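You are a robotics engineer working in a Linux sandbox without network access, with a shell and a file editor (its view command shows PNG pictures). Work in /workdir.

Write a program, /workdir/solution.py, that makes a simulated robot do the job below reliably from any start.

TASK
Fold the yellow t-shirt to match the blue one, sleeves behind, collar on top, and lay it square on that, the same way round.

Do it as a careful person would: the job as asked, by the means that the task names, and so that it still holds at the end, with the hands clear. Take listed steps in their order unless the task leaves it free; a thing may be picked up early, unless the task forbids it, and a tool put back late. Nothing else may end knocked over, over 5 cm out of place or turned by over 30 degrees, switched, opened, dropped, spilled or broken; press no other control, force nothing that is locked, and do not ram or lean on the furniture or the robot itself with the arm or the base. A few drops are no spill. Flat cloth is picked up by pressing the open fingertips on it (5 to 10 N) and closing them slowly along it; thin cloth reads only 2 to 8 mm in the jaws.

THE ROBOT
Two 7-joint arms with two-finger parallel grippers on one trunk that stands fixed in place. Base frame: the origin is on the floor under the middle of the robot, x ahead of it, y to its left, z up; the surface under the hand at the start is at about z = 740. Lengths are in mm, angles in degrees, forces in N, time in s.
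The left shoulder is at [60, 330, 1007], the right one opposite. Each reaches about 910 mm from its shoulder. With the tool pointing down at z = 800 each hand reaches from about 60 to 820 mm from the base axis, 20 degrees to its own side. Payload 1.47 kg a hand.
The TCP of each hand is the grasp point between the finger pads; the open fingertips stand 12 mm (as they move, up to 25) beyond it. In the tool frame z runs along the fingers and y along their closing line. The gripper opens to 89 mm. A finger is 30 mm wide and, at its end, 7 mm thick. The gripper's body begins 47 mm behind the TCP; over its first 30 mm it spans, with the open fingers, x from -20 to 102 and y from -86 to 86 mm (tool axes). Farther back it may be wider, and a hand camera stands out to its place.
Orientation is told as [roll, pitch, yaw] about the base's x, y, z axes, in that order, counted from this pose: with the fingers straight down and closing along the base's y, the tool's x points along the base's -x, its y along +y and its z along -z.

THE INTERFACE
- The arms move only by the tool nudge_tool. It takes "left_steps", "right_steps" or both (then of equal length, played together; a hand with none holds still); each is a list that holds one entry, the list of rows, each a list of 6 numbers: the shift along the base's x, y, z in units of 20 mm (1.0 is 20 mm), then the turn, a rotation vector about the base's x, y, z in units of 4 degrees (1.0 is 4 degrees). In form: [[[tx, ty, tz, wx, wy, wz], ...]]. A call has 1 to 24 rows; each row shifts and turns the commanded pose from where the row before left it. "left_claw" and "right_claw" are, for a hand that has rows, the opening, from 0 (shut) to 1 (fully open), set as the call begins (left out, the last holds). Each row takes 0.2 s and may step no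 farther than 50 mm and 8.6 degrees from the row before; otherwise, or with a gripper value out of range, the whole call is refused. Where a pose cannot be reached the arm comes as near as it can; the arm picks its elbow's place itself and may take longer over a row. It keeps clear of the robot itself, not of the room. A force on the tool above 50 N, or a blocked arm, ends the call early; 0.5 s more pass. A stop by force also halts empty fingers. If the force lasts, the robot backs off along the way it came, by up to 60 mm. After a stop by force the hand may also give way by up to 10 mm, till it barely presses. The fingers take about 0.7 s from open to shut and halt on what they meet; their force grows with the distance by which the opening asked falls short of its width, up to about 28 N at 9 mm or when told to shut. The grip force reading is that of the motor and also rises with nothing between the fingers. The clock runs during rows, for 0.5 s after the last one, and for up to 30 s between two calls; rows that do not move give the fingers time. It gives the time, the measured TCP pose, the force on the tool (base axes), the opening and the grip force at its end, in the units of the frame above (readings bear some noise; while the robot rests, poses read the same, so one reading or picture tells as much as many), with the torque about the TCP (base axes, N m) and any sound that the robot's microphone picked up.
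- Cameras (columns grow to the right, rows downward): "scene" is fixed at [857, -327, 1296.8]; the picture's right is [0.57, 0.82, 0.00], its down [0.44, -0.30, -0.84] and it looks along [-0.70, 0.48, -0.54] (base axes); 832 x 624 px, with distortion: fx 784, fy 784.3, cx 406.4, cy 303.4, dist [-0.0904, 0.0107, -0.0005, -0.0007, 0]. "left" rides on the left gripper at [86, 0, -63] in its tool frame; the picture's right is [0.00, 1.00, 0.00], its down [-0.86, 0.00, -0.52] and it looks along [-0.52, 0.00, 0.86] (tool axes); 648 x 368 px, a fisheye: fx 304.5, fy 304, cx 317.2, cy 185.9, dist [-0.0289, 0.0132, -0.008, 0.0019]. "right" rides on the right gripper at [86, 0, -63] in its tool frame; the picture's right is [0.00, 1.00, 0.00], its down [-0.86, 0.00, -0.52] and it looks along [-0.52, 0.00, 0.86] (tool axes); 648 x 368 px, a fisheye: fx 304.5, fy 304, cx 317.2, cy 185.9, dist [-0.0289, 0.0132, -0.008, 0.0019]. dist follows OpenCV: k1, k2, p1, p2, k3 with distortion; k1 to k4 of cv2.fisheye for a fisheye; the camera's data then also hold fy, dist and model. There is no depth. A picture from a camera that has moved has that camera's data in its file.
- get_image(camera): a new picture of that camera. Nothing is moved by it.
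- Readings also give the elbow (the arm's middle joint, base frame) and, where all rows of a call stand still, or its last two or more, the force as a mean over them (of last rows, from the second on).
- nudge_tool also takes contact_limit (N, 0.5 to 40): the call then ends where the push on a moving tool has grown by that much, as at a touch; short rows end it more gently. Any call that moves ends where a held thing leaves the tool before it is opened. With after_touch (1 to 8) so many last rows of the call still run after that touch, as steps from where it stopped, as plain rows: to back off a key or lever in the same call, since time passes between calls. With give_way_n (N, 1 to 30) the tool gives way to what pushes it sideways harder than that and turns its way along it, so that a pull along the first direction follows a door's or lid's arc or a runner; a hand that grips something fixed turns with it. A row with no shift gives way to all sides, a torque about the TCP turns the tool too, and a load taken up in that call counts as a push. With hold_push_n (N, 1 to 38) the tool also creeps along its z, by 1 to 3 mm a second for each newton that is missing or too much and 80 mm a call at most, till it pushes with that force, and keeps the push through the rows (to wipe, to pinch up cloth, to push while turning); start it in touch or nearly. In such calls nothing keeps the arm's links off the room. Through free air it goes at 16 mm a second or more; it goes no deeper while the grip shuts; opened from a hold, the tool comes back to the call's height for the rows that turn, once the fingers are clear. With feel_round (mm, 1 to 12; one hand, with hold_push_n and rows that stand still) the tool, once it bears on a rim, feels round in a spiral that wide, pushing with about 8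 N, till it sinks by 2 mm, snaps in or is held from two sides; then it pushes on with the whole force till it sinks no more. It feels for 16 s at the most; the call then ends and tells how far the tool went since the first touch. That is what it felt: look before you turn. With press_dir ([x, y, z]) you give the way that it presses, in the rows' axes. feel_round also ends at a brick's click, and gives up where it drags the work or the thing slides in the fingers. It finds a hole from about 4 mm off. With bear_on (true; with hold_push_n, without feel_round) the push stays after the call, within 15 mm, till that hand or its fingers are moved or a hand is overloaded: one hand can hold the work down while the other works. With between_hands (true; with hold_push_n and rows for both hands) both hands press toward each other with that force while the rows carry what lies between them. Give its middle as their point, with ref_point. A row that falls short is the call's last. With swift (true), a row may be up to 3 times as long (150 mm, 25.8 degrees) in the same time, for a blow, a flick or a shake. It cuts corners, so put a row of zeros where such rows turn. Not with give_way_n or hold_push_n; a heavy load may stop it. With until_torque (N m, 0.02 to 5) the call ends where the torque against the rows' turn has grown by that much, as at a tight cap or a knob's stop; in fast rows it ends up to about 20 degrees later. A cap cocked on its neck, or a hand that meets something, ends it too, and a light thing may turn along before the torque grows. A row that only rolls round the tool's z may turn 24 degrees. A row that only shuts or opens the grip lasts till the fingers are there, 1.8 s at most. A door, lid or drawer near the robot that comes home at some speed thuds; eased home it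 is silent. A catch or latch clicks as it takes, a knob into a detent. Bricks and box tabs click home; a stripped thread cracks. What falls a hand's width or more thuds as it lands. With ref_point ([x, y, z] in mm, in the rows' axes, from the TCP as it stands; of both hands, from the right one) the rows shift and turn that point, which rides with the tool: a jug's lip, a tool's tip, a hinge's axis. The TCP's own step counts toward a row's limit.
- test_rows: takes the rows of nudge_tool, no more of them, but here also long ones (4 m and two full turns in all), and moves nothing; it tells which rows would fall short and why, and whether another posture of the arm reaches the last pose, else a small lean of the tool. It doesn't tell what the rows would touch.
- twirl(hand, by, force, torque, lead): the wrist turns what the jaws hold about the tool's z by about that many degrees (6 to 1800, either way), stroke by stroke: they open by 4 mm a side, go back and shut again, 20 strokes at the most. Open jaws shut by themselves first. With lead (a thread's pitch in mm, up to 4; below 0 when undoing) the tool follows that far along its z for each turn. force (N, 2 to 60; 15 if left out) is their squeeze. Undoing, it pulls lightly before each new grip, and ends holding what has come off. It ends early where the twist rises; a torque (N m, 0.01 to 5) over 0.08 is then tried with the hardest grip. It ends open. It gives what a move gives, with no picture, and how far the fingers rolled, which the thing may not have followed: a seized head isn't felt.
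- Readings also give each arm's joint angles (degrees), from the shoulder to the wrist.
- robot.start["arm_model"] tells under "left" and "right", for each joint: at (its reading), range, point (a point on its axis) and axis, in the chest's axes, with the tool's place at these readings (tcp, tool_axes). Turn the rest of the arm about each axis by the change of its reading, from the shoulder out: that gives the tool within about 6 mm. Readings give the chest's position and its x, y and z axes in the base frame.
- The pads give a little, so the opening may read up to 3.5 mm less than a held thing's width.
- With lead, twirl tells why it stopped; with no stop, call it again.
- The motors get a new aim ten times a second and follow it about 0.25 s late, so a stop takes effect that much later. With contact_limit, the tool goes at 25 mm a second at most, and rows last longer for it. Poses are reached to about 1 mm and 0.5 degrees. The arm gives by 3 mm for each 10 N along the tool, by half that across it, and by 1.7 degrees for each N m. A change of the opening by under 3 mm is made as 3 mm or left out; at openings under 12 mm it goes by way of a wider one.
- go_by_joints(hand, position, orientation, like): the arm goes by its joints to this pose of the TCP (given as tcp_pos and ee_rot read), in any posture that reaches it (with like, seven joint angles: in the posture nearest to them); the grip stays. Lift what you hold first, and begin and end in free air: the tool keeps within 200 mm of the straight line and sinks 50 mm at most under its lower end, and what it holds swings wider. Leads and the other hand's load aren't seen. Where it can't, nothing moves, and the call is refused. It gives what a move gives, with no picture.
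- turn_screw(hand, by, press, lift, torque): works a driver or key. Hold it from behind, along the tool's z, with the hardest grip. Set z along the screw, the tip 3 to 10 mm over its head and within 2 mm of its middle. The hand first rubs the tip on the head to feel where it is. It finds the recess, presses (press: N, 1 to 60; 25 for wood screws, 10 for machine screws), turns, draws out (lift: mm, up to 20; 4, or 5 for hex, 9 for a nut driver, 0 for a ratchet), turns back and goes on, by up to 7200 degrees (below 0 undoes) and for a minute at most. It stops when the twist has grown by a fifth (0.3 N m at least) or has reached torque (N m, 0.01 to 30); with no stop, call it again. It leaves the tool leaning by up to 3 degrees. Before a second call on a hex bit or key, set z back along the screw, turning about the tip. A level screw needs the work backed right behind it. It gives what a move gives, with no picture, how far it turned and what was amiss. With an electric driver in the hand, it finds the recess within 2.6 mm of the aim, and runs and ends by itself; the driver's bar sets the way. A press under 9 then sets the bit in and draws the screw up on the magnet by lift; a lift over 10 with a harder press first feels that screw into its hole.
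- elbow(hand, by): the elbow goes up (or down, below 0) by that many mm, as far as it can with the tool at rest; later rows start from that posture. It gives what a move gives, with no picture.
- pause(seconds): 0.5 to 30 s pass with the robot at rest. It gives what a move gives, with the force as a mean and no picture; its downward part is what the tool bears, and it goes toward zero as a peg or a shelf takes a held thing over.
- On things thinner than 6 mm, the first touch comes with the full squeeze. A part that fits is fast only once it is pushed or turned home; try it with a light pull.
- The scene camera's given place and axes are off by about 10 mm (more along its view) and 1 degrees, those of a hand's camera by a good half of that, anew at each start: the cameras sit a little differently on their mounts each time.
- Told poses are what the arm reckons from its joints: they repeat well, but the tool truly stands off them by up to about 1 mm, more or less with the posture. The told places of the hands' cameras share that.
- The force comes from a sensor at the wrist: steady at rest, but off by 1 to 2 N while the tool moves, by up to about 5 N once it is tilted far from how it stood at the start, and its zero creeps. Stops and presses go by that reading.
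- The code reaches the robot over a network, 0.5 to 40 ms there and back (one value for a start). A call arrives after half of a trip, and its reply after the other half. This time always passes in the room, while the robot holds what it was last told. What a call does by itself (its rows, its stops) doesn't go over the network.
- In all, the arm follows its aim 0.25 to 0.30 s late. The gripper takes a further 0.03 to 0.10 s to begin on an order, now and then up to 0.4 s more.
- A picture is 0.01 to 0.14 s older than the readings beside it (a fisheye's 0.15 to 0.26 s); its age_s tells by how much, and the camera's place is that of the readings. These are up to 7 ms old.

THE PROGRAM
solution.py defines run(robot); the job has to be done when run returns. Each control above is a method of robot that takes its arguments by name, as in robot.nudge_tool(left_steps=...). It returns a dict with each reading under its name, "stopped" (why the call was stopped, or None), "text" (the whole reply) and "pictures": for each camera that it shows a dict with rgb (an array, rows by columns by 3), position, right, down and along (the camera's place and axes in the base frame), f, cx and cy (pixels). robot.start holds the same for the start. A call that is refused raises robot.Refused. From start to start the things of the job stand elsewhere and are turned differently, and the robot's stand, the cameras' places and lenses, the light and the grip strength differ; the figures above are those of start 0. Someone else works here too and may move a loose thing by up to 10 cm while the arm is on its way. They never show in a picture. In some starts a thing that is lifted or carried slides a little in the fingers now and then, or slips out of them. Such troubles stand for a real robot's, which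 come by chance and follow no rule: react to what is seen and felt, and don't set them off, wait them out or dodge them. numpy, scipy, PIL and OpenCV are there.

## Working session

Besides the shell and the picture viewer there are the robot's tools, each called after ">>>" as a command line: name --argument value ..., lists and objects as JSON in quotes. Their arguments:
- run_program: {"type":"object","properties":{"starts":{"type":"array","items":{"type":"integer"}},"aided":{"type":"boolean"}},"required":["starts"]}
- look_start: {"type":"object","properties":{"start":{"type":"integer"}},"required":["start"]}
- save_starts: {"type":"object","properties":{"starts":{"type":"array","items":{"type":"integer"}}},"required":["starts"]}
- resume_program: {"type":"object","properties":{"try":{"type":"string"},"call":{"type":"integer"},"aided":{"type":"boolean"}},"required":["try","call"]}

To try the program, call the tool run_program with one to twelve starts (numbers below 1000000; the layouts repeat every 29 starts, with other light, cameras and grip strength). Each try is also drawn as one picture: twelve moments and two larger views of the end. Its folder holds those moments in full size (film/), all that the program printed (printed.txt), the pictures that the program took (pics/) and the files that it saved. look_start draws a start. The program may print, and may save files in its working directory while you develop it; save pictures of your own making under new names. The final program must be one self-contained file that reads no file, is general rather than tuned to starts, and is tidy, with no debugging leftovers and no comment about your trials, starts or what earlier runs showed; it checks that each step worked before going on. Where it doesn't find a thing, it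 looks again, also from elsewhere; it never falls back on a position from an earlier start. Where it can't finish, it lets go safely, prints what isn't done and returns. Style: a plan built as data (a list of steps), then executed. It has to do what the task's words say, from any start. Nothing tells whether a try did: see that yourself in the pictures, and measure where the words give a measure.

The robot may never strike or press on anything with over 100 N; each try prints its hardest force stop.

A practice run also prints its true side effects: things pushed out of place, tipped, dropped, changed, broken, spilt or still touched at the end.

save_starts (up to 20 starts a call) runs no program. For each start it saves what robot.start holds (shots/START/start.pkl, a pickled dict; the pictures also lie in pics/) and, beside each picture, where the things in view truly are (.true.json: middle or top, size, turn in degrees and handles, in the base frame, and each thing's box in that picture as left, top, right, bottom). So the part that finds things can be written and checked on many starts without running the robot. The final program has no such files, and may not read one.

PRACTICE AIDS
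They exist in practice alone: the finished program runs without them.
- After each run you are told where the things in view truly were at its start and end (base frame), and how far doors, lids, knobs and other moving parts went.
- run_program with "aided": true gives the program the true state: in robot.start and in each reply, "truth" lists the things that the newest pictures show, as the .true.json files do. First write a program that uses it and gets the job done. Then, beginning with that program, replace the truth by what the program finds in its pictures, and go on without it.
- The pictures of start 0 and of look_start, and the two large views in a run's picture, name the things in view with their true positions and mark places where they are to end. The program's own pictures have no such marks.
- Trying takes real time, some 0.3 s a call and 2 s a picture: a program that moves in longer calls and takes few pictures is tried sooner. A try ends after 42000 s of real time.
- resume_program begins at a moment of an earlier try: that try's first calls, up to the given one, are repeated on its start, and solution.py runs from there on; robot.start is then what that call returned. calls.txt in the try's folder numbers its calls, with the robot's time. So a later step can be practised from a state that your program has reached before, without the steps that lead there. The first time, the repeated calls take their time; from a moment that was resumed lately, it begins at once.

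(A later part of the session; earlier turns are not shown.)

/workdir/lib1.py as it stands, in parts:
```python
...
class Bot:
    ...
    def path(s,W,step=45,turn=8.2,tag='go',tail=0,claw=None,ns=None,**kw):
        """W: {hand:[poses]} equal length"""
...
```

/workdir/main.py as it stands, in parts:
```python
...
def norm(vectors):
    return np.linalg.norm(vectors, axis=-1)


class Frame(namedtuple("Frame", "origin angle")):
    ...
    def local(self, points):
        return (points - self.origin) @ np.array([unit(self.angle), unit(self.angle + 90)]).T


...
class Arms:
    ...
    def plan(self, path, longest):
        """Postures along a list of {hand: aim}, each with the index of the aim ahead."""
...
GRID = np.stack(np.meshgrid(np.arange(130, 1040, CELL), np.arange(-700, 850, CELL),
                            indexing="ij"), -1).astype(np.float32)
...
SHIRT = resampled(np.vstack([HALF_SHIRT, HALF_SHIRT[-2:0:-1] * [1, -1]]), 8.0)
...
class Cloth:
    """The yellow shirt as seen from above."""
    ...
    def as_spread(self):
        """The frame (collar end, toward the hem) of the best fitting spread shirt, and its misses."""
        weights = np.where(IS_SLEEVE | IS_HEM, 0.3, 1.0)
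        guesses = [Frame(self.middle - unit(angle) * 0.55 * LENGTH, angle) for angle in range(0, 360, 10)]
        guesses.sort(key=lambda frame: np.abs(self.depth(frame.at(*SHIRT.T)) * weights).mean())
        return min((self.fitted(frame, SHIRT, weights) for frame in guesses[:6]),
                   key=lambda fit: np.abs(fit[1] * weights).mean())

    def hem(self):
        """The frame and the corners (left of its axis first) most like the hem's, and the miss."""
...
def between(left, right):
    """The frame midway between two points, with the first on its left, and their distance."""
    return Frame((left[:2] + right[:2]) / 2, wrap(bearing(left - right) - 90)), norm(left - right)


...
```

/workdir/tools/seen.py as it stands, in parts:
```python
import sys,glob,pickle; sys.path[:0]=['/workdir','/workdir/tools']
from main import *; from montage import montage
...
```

>>> run_program --starts '[0,1,6,9,11,2]'

```text
start 0: the program ran to its end; ended at 171 s after 84 calls; force stops 0; side effects: none; picture: runs/019_start0/film.png
truly, at the start (base frame, mm): yellow t-shirt middle [525.0, 89.0, 766.0], its own corners (two of the hem, then the upper outer ends) [[541.0, 79.0, 741.0], [518.0, 142.0, 741.0], [503.0, 181.0, 745.0], [577.0, 5.0, 741.0]], the middle of its top edge [545.0, 202.0, 741.0], 24% lying open; folded blue t-shirt middle [552.0, -238.0, 771.0], turned -116.0 degrees; folded green t-shirt middle [561.0, -234.0, 750.0], turned -119.0 degrees
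truly, at the end (base frame, mm): yellow t-shirt middle [551.0, 103.0, 746.0], its own corners (two of the hem, then the upper outer ends) [[728.0, 233.0, 754.0], [759.0, -28.0, 764.0], [409.0, -36.0, 764.0], [429.0, 284.0, 747.0]], the middle of its top edge [353.0, 92.0, 742.0], 87% lying open; folded blue t-shirt middle [552.0, -238.0, 771.0], turned -116.0 degrees; folded green t-shirt middle [561.0, -234.0, 750.0], turned -119.0 degrees

start 1: the program ran to its end; ended at 179 s after 85 calls; force stops 0; side effects: none; picture: runs/019_start1/film.png
truly, at the start (base frame, mm): yellow t-shirt middle [490.0, 69.0, 766.0], its own corners (two of the hem, then the upper outer ends) [[509.0, 70.0, 741.0], [456.0, 110.0, 741.0], [422.0, 135.0, 745.0], [579.0, 26.0, 741.0]], the middle of its top edge [446.0, 175.0, 741.0], 24% lying open; folded blue t-shirt middle [508.0, -228.0, 771.0], turned -117.0 degrees; folded green t-shirt middle [516.0, -224.0, 750.0], turned -120.0 degrees
truly, at the end (base frame, mm): yellow t-shirt middle [551.0, 106.0, 746.0], its own corners (two of the hem, then the upper outer ends) [[761.0, 214.0, 763.0], [739.0, -43.0, 757.0], [412.0, -74.0, 755.0], [456.0, 304.0, 743.0]], the middle of its top edge [356.0, 106.0, 742.0], 86% lying open; folded blue t-shirt middle [508.0, -228.0, 771.0], turned -117.0 degrees; folded green t-shirt middle [516.0, -224.0, 750.0], turned -120.0 degrees

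start 6: the program ran to its end; ended at 180 s after 86 calls; force stops 0; side effects: none; picture: runs/019_start6/film.png
truly, at the start (base frame, mm): yellow t-shirt middle [609.0, 119.0, 766.0], its own corners (two of the hem, then the upper outer ends) [[628.0, 120.0, 741.0], [574.0, 159.0, 741.0], [539.0, 183.0, 745.0], [699.0, 79.0, 741.0]], the middle of its top edge [562.0, 224.0, 741.0], 24% lying open; folded blue t-shirt middle [638.0, -192.0, 771.0], turned -62.0 degrees; folded green t-shirt middle [644.0, -187.0, 750.0], turned -65.0 degrees
truly, at the end (base frame, mm): yellow t-shirt middle [615.0, 132.0, 745.0], its own corners (two of the hem, then the upper outer ends) [[790.0, 298.0, 761.0], [827.0, 27.0, 750.0], [578.0, -96.0, 743.0], [471.0, 334.0, 749.0]], the middle of its top edge [418.0, 97.0, 742.0], 90% lying open

start 9: the program ran to its end; ended at 191 s after 85 calls; force stops 0; side effects: none; picture: runs/019_start9/film.png
truly, at the start (base frame, mm): yellow t-shirt middle [498.0, 78.0, 766.0], its own corners (two of the hem, then the upper outer ends) [[517.0, 75.0, 741.0], [472.0, 124.0, 741.0], [443.0, 155.0, 745.0], [578.0, 20.0, 741.0]], the middle of its top edge [474.0, 190.0, 741.0], 24% lying open; folded blue t-shirt middle [465.0, -253.0, 771.0], turned -98.0 degrees; folded green t-shirt middle [474.0, -257.0, 750.0], turned -100.0 degrees
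truly, at the end (base frame, mm): yellow t-shirt middle [569.0, 27.0, 746.0], its own corners (two of the hem, then the upper outer ends) [[761.0, 179.0, 744.0], [771.0, -111.0, 742.0], [466.0, -143.0, 748.0], [487.0, 187.0, 741.0]], the middle of its top edge [381.0, 22.0, 742.0], 88% lying open; folded blue t-shirt middle [464.0, -254.0, 771.0], turned -98.0 degrees; folded green t-shirt middle [474.0, -258.0, 750.0], turned -100.0 degrees

start 11: the program ran to its end; ended at 110 s after 55 calls; force stops 0; side effects: child tee is still touched; picture: runs/019_start11/film.png
truly, at the start (base frame, mm): yellow t-shirt middle [487.0, 11.0, 766.0], its own corners (two of the hem, then the upper outer ends) [[504.0, 2.0, 741.0], [480.0, 64.0, 741.0], [464.0, 103.0, 745.0], [540.0, -72.0, 741.0]], the middle of its top edge [506.0, 125.0, 741.0], 24% lying open; folded blue t-shirt middle [463.0, -257.0, 771.0], turned -110.0 degrees; folded green t-shirt middle [473.0, -254.0, 750.0], turned -113.0 degrees
truly, at the end (base frame, mm): yellow t-shirt middle [615.0, 38.0, 749.0], its own corners (two of the hem, then the upper outer ends) [[470.0, -145.0, 741.0], [400.0, 111.0, 741.0], [639.0, 149.0, 741.0], [741.0, -97.0, 741.0]], the middle of its top edge [734.0, 140.0, 742.0], 67% lying open; folded green t-shirt middle [475.0, -251.0, 750.0], turned -113.0 degrees; folded blue t-shirt middle [465.0, -257.0, 771.0], turned -110.0 degrees
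MISHAP the right hand has no hold of the cloth

start 2: the program ran to its end; ended at 174 s after 84 calls; force stops 0; side effects: none; picture: runs/019_start2/film.png
truly, at the start (base frame, mm): yellow t-shirt middle [601.0, 139.0, 766.0], its own corners (two of the hem, then the upper outer ends) [[617.0, 128.0, 741.0], [598.0, 192.0, 741.0], [585.0, 232.0, 745.0], [647.0, 52.0, 741.0]], the middle of its top edge [629.0, 250.0, 741.0], 24% lying open; folded blue t-shirt middle [584.0, -102.0, 771.0], turned -90.0 degrees; folded green t-shirt middle [594.0, -100.0, 750.0], turned -93.0 degrees
truly, at the end (base frame, mm): yellow t-shirt middle [589.0, 205.0, 745.0], its own corners (two of the hem, then the upper outer ends) [[753.0, 383.0, 741.0], [828.0, 86.0, 747.0], [527.0, 37.0, 741.0], [467.0, 361.0, 741.0]], the middle of its top edge [397.0, 168.0, 742.0], 90% lying open
```

```bash
cd /workdir && python3 tools/seen.py view/s.jpg 6 0.85 runs/019_start0:2 runs/019_start1:2 runs/019_start6:2 runs/019_start9:2 runs/019_start2:2 runs/019_start11:1 && grep -v -e 'rest' -e ' pic ' runs/019_start1/log.txt | cut -c1-200
```

```text
#1 [   1   1.1] __init__/__init__ | 425 242 980 -180 0 0 F-0 w88.8 J33,-20,-17,-161 | 429 -174 1052 180 0 0 F0 w88.8 J84,-26,-49,-140 
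#4 [  11  11.3] look_round/photograph/move | 560 331 1080 1 24 0 F0 w88.8 J-13,-17,12,-3 | 559 -229 1080 10 24 5 F-0 w88.8 J-8,-16,17,-3 
#7 [  16  14.6] look_round/photograph/move | 540 300 1170 -83 1 -48 F0 w88.8 J-13,7,-9,-99 | 540 -200 1170 84 1 48 F0 w88.8 J-5,1,-4,-92 
#10 [  20  16.8] look_round/photograph/move | 429 259 999 -48 28 -40 F1 w88.8 J-15,-38,0,-92 | 430 -201 1000 48 25 38 F0 w88.8 J-7,-39,7,-82 
#13 [  25  19.8] look_round/photograph/move | 620 250 1000 -121 -19 -29 F0 w88.8 J-9,39,7,-122 | 620 -199 1000 121 -19 29 F0 w88.8 J-6,39,9,-118 
#16 [  31  25.2] look_round/photograph/move | 520 200 1120 52 14 24 F-1 w88.8 J27,-2,4,84 | 521 -200 1120 -42 18 -21 F-0 w88.8 J22,-7,8,75 
#17 [  32  26.0] look_round/photograph/move | 520 200 1120 52 14 24 F-0 w88.8 J27,-2,4,84 | 521 -200 1120 -42 18 -21 F-0 w88.8 J22,-7,8,75 
   seen01 area 334 up False hem inf fit 91.1 [687.  -4.] 162
#22 [  69  42.0] look_round/find_pile/look_down/photograph/move | 520 560 1000 27 0 0 F0 w88.8 J-20,7,-7,-1 | 421 -245 1020 12 30 7 F0 w88.8 J-3,-49,14,-13 
table 248.5 887.5 483.5 pile Frame(origin=array([ 504.47397162, -225.91741958]), angle=np.float64(-25.92227725105607)) [219.66506728 178.61473968] work Frame(origin=array([310, 100]), angle=0)
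#28 [  81  52.8] survey/photograph/move | 485 250 1099 -87 0 -34 F0 w88.8 J-9,-9,-1,-99 | 485 -109 1099 87 0 34 F0 w88.8 J-3,-9,12,-85 
   seen02 area 328 up False hem inf fit 91.5 [689.  -5.] 161
== saved a0 after call 32
#33 [  93  63.7] fling/take/hover/move | 426 174 867 -37 7 -6 F-0 w40.1 J1,-15,21,-24 | 585 1 869 134 -7 6 F0 w40.3 J7,40,32,-96 
#34 [  94  64.6] fling/take/hover/move | 423 158 862 -39 8 -6 F-0 w40.1 J3,-14,22,-24 | 587 25 862 140 -8 6 F0 w40.3 J9,45,33,-101 
#35 [ 103  65.8] fling/take/pinch/move | 423 159 756 -39 7 -6 F-0 w40.1 J2,5,22,-18 | 589 24 756 141 -8 6 F0 w40.3 J10,52,30,-101 
#36 [ 124  66.9] fling/take/pinch | 422 159 747 -39 7 -6 F0 w40.1 J2,7,22,-17 | 588 23 747 141 -8 6 F0 w40.3 J10,53,30,-101 
#37 [ 147  68.1] fling/take/pinch | 423 159 742 -39 7 -6 F8 w40.3 J3,8,21,-16 | 589 24 743 141 -8 6 F7 w40.8 J10,54,30,-101 
#38 [ 211  70.5] fling/take/pinch | 423 158 742 -39 7 -6 F6 w4.8 J3,8,21,-16 | 590 24 744 141 -7 6 F7 w5.3 J10,53,30,-101 
#39 [ 316  74.0] fling/hang/move | 409 209 1216 -81 -4 -6 F-0 w4.3 J7,-10,5,-66 | 408 -8 1216 99 4 7 F-1 w4.8 J4,2,39,-56 
#40 [ 381  76.2] fling/hang/move | 409 236 1217 -84 -3 -5 F-0 w4.3 J6,-11,3,-72 | 409 -37 1217 97 3 5 F-0 w4.8 J2,0,37,-58 stopped in row 4 (left hand): the force on the tool changed 
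#41 [ 448  78.4] fling/move | 380 234 801 -90 0 -30 F0 w4.3 J-2,-9,2,-128 | 380 -35 799 90 1 30 F-0 w4.8 J-13,3,50,-108 
#42 [ 487  79.6] fling/move | 331 235 759 -92 -11 -16 F1 w4.3 J0,-5,9,-108 | 330 -33 761 90 0 16 F0 w4.8 J-2,5,48,-74 
#43 [ 508  80.8] fling/release | 331 234 760 -92 -11 -16 F0 w35.5 J0,-5,9,-108 | 330 -33 761 90 0 16 F-0 w36.0 J-3,5,48,-74 
#44 [ 537  82.5] fling/release/move | 337 244 903 -92 -11 -16 F0 w35.5 J0,-25,3,-98 | 330 -42 905 90 0 16 F0 w36.0 J-4,-26,42,-77 
#47 [ 549  93.2] survey/photograph/move | 510 279 1100 -88 0 -34 F0 w88.8 J-15,-3,3,-102 | 509 -82 1100 87 0 34 F0 w88.8 J-6,-4,19,-82 
   seen03 area 1000 up True hem 5.5 fit 22.3 [251. 165.] -15
== saved a1 after call 51
#52 [ 559 102.6] turn_hem/take_hem/take/hover/move | 637 201 861 -63 0 0 F-0 w35.5 J-4,29,20,-43 | 554 -53 860 -106 0 0 F-0 w36.0 J14,24,18,141 
#53 [ 564 103.8] turn_hem/take_hem/take/pinch/move | 637 201 754 -63 0 0 F0 w35.5 J-2,38,17,-41 | 556 -52 754 -106 0 0 F0 w36.0 J16,34,15,143 
#54 [ 584 104.9] turn_hem/take_hem/take/pinch | 637 201 744 -63 0 0 F-0 w35.5 J-2,39,17,-40 | 555 -53 745 -106 0 0 F0 w36.0 J16,35,15,143 
#55 [ 607 106.1] turn_hem/take_hem/take/pinch | 638 201 742 -63 0 0 F7 w36.0 J-2,40,17,-40 | 556 -52 742 -106 0 0 F8 w36.5 J16,36,15,143 
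#56 [ 636 107.4] turn_hem/take_hem/take/pinch | 638 199 742 -63 0 0 F6 w3.6 J-2,40,17,-40 | 556 -50 742 -106 0 1 F8 w4.1 J16,35,15,143 
#57 [ 720 111.6] turn_hem/hang/move | 396 310 1165 -94 0 0 F-1 w3.6 J-12,-23,11,-96 | 564 105 1165 -7 16 15 F-1 w3.6 J19,28,36,56 
#58 [ 743 113.0] turn_hem/hang/move | 390 316 1167 -94 1 0 F-0 w3.6 J-12,-24,10,-96 | 568 100 1166 -7 17 15 F-0 w3.6 J19,27,36,55 stopped in row 2 (right hand): the force on the tool changed
#59 [ 815 116.8] turn_hem/move | 344 -22 756 -46 0 0 F0 w3.6 J-2,26,52,29 | 618 -22 756 45 0 0 F-0 w3.6 J4,50,35,1 
#60 [ 829 117.7] turn_hem/release | 343 -21 755 -45 -1 0 F-0 w35.5 J-2,26,52,29 | 618 -23 756 45 1 0 F-0 w35.5 J4,50,35,1 
#61 [ 838 119.5] turn_hem/release/move | 343 -22 900 -45 -1 0 F-0 w35.5 J-23,-1,74,3 | 618 -23 901 45 0 0 F0 w35.5 J3,40,38,-3 
#64 [ 847 129.2] survey/photograph/move | 480 279 1100 -87 0 -34 F0 w88.8 J-21,-9,7,-104 | 482 -81 1100 87 0 33 F0 w88.8 J-2,-9,15,-82 
   seen04 area 869 up False hem 6.3 fit 32.7 [675.  23.] 163
== saved a2 after call 68
#69 [ 859 141.0] lay_by_hem/take_hem/take/hover/move | 614 -30 860 -135 0 0 F-0 w36.0 J14,46,30,-90 | 355 -30 860 -45 0 0 F0 w36.0 J0,-4,45,87 
#70 [ 865 142.3] lay_by_hem/take_hem/take/pinch/move | 615 -30 753 -135 0 0 F-0 w36.0 J15,54,28,-89 | 354 -30 755 -45 0 0 F-0 w36.0 J4,15,40,104 
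#71 [ 874 143.4] lay_by_hem/take_hem/take/pinch | 615 -30 745 -135 0 0 F-0 w36.0 J15,55,27,-89 | 354 -30 746 -45 0 0 F0 w36.0 J5,16,39,106 
#72 [ 891 144.6] lay_by_hem/take_hem/take/pinch | 615 -30 741 -135 0 0 F6 w36.5 J15,55,27,-89 | 356 -28 741 -45 0 0 F6 w36.5 J6,17,38,107 
#73 [1001 150.3] lay_by_hem/take_hem/take/pinch | 616 -30 742 -135 0 0 F7 w3.1 J15,55,27,-89 | 357 -28 742 -45 0 0 F7 w4.8 J6,17,38,106 
#74 [1083 155.3] lay_by_hem/hang/move | 325 230 1191 -46 0 0 F-0 w2.9 J-11,-32,18,-39 | 323 -31 1191 44 0 -1 F-0 w4.3 J17,-10,28,1 
#75 [1104 156.8] lay_by_hem/hang/move | 325 242 1191 -46 0 0 F-0 w2.9 J-12,-32,17,-40 | 322 -42 1192 44 1 0 F-0 w4.8 J16,-12,26,-1 stopped in row 3 (right hand): the force on the tool changed
#76 [1164 160.4] lay_by_hem/move | 726 238 756 -45 0 0 F1 w2.9 J-2,54,16,-30 | 727 -39 757 45 4 2 F1 w4.3 J17,64,14,-16 
#77 [1184 162.3] lay_by_hem/release | 725 239 755 -45 0 0 F-0 w36.0 J-3,54,16,-30 | 726 -40 754 45 4 2 F0 w35.5 J17,64,14,-16 
#78 [1198 164.0] lay_by_hem/release/move | 724 239 900 -45 0 0 F0 w36.0 J-2,46,17,-31 | 724 -41 900 45 7 3 F-0 w35.5 J16,51,16,-17 
#81 [1206 173.8] survey/photograph/move | 524 281 1099 -87 0 -34 F0 w88.3 J-20,-1,8,-102 | 524 -80 1100 87 0 33 F-0 w88.8 J0,-1,13,-81 
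   seen05 area 1286 up False hem 7.9 fit 8.8 [339. 110.] -2
== saved a3 after call 85
```

View /workdir/view/s.jpg

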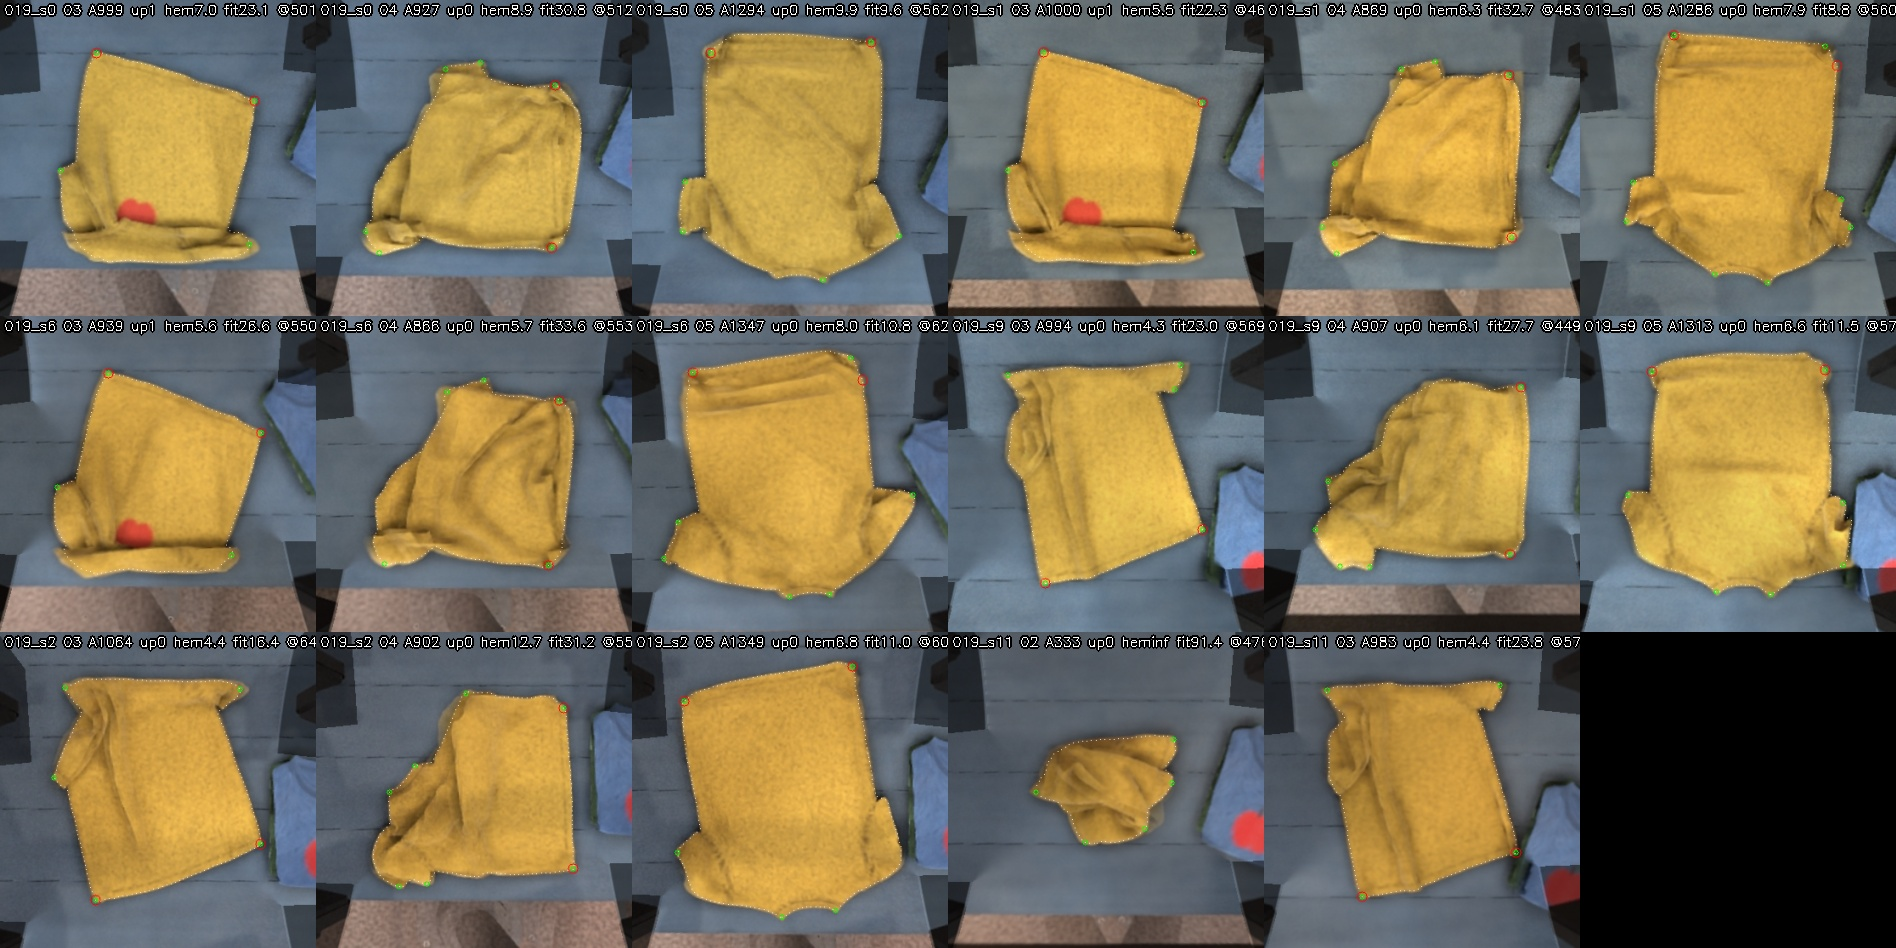

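```bash
cd /workdir
tail -7 runs/019_start11/log.txt | cut -c1-200; grep -h '^table' runs/019_*/log.txt | sed 's/np.float64//' | cut -c1-220; cat > /tmp/t2.py <<'E'
import sys,glob,pickle; sys.path[:0]=['/workdir','/workdir/tools']
from main import *
im=np.full((1000,1900,3),255,'u1'); cols=[(255,0,0),(0,160,0),(0,0,255),(200,0,200),(0,150,200),(0,0,0)]
def load(f):
    d=pickle.load(open(f,'rb')); return Cloth(d['outline'],np.unpackbits(d['print'])[:GRID[...,0].size].reshape(GRID.shape[:2])>0)
for g in range(-200,201,50):
    for x0 in (470,1420): cv2.line(im,(x0-2*g,0),(x0-2*g,999),(225,)*3)
for g in range(0,451,50): cv2.line(im,(0,950-2*g),(1900,950-2*g),(225,)*3); cv2.putText(im,str(g),(2,950-2*g),0,.5,(0,0,0))
for k,s in enumerate((0,1,6,9,2)):
    C=load(f'runs/019_start{s}/seen05.pkl'); f,m=C.as_spread(); L=f.local(C.outline); L[:,0]-=L[np.abs(L[:,1])<70,0].min()
    for q in L: cv2.circle(im,(int(470-2*q[1]),int(950-2*q[0])),1,cols[k],-1)
for k,(s,n) in enumerate(((0,3),(1,3),(6,3),(9,3),(2,3),(2,5))):
    C=load(f'runs/019_start{s}/seen0{n}.pkl'); a,b=C.hem()[1]; f=between(a.place,b.place)[0]; L=f.local(C.outline)+[427,0]; print(s,n,norm(a.place-b.place).round(),a.angle.round(),b.angle.round())
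    for q in L: cv2.circle(im,(int(1420-2*q[1]),int(950-2*q[0])),1,cols[k],-1)
for q in SHIRT:
    for x0 in (470,1420): cv2.circle(im,(int(x0-2*q[1]),int(950-2*q[0])),3,(120,)*3,1)
cv2.imwrite('view/s.jpg',cv2.resize(im,None,fx=.75,fy=.75,interpolation=cv2.INTER_AREA))
E
python3 /tmp/t2.py
```

```text
== saved a1 after call 50
#51 [ 617 103.5] turn_hem/take_hem/take/hover/move | 400 107 860 -119 0 0 F0 w36.0 J11,-6,22,-88 | 471 -137 860 -29 0 0 F-0 w35.3 J6,4,20,55 
#52 [ 625 104.6] turn_hem/take_hem/take/pinch/move | 399 108 754 -119 0 0 F0 w36.0 J11,9,22,-80 | 472 -138 756 -29 0 0 F4 w35.3 J2,17,23,63 
#53 [ 645 105.7] turn_hem/take_hem/take/pinch | 399 109 745 -119 0 0 F0 w36.0 J11,11,21,-79 | 472 -139 752 -29 0 0 F3 w35.3 J2,18,23,63 
#54 [ 664 106.8] turn_hem/take_hem/take/pinch | 401 108 742 -119 0 0 F8 w36.3 J11,12,21,-79 | 472 -139 752 -29 0 0 F6 w35.6 J2,18,23,63 
#55 [ 727 109.5] turn_hem/take_hem/take/pinch | 402 107 743 -119 1 0 F7 w3.6 J12,12,20,-78 | 472 -139 742 -29 0 0 F8 w0.0 J2,19,22,64 
MISHAP the right hand has no hold of the cloth
table 299.5 941.5 485.0 pile Frame(origin=array([ 550.42130378, -236.48496693]), angle=(-26.71927418657205)) [218.7980582  178.85098522] work Frame(origin=array([310, 100]), angle=0)
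table 248.5 887.5 483.5 pile Frame(origin=array([ 504.47397162, -225.91741958]), angle=(-25.92227725105607)) [219.66506728 178.61473968] work Frame(origin=array([310, 100]), angle=0)
table 251.5 887.5 480.5 pile Frame(origin=array([ 460.45081343, -256.46452524]), angle=(-21.076224809451066)) [218.2205601  177.73403503] work Frame(origin=array([370,  20]), angle=0)
table 350.5 991.0 635.0 pile Frame(origin=array([ 582.2763618 , -102.94461369]), angle=(1.02901000436179)) [218.0108365  176.89248386] work Frame(origin=array([370, 160]), angle=10)
table 349.0 989.5 533.0 pile Frame(origin=array([ 634.6032229 , -190.97353716]), angle=(28.85391486312212)) [219.10019799 176.68965325] work Frame(origin=array([370,  80]), angle=10)
table 250.0 889.0 482.0 pile Frame(origin=array([ 461.78548412, -252.54526489]), angle=(-7.474372122171374)) [218.24942164 178.1313718 ] work Frame(origin=array([340,  40]), angle=0)
0 3 291.0 109.0 110.0
1 3 293.0 103.0 109.0
6 3 289.0 109.0 105.0
9 3 294.0 104.0 104.0
2 3 307.0 112.0 106.0
2 5 304.0 129.0 114.0
```

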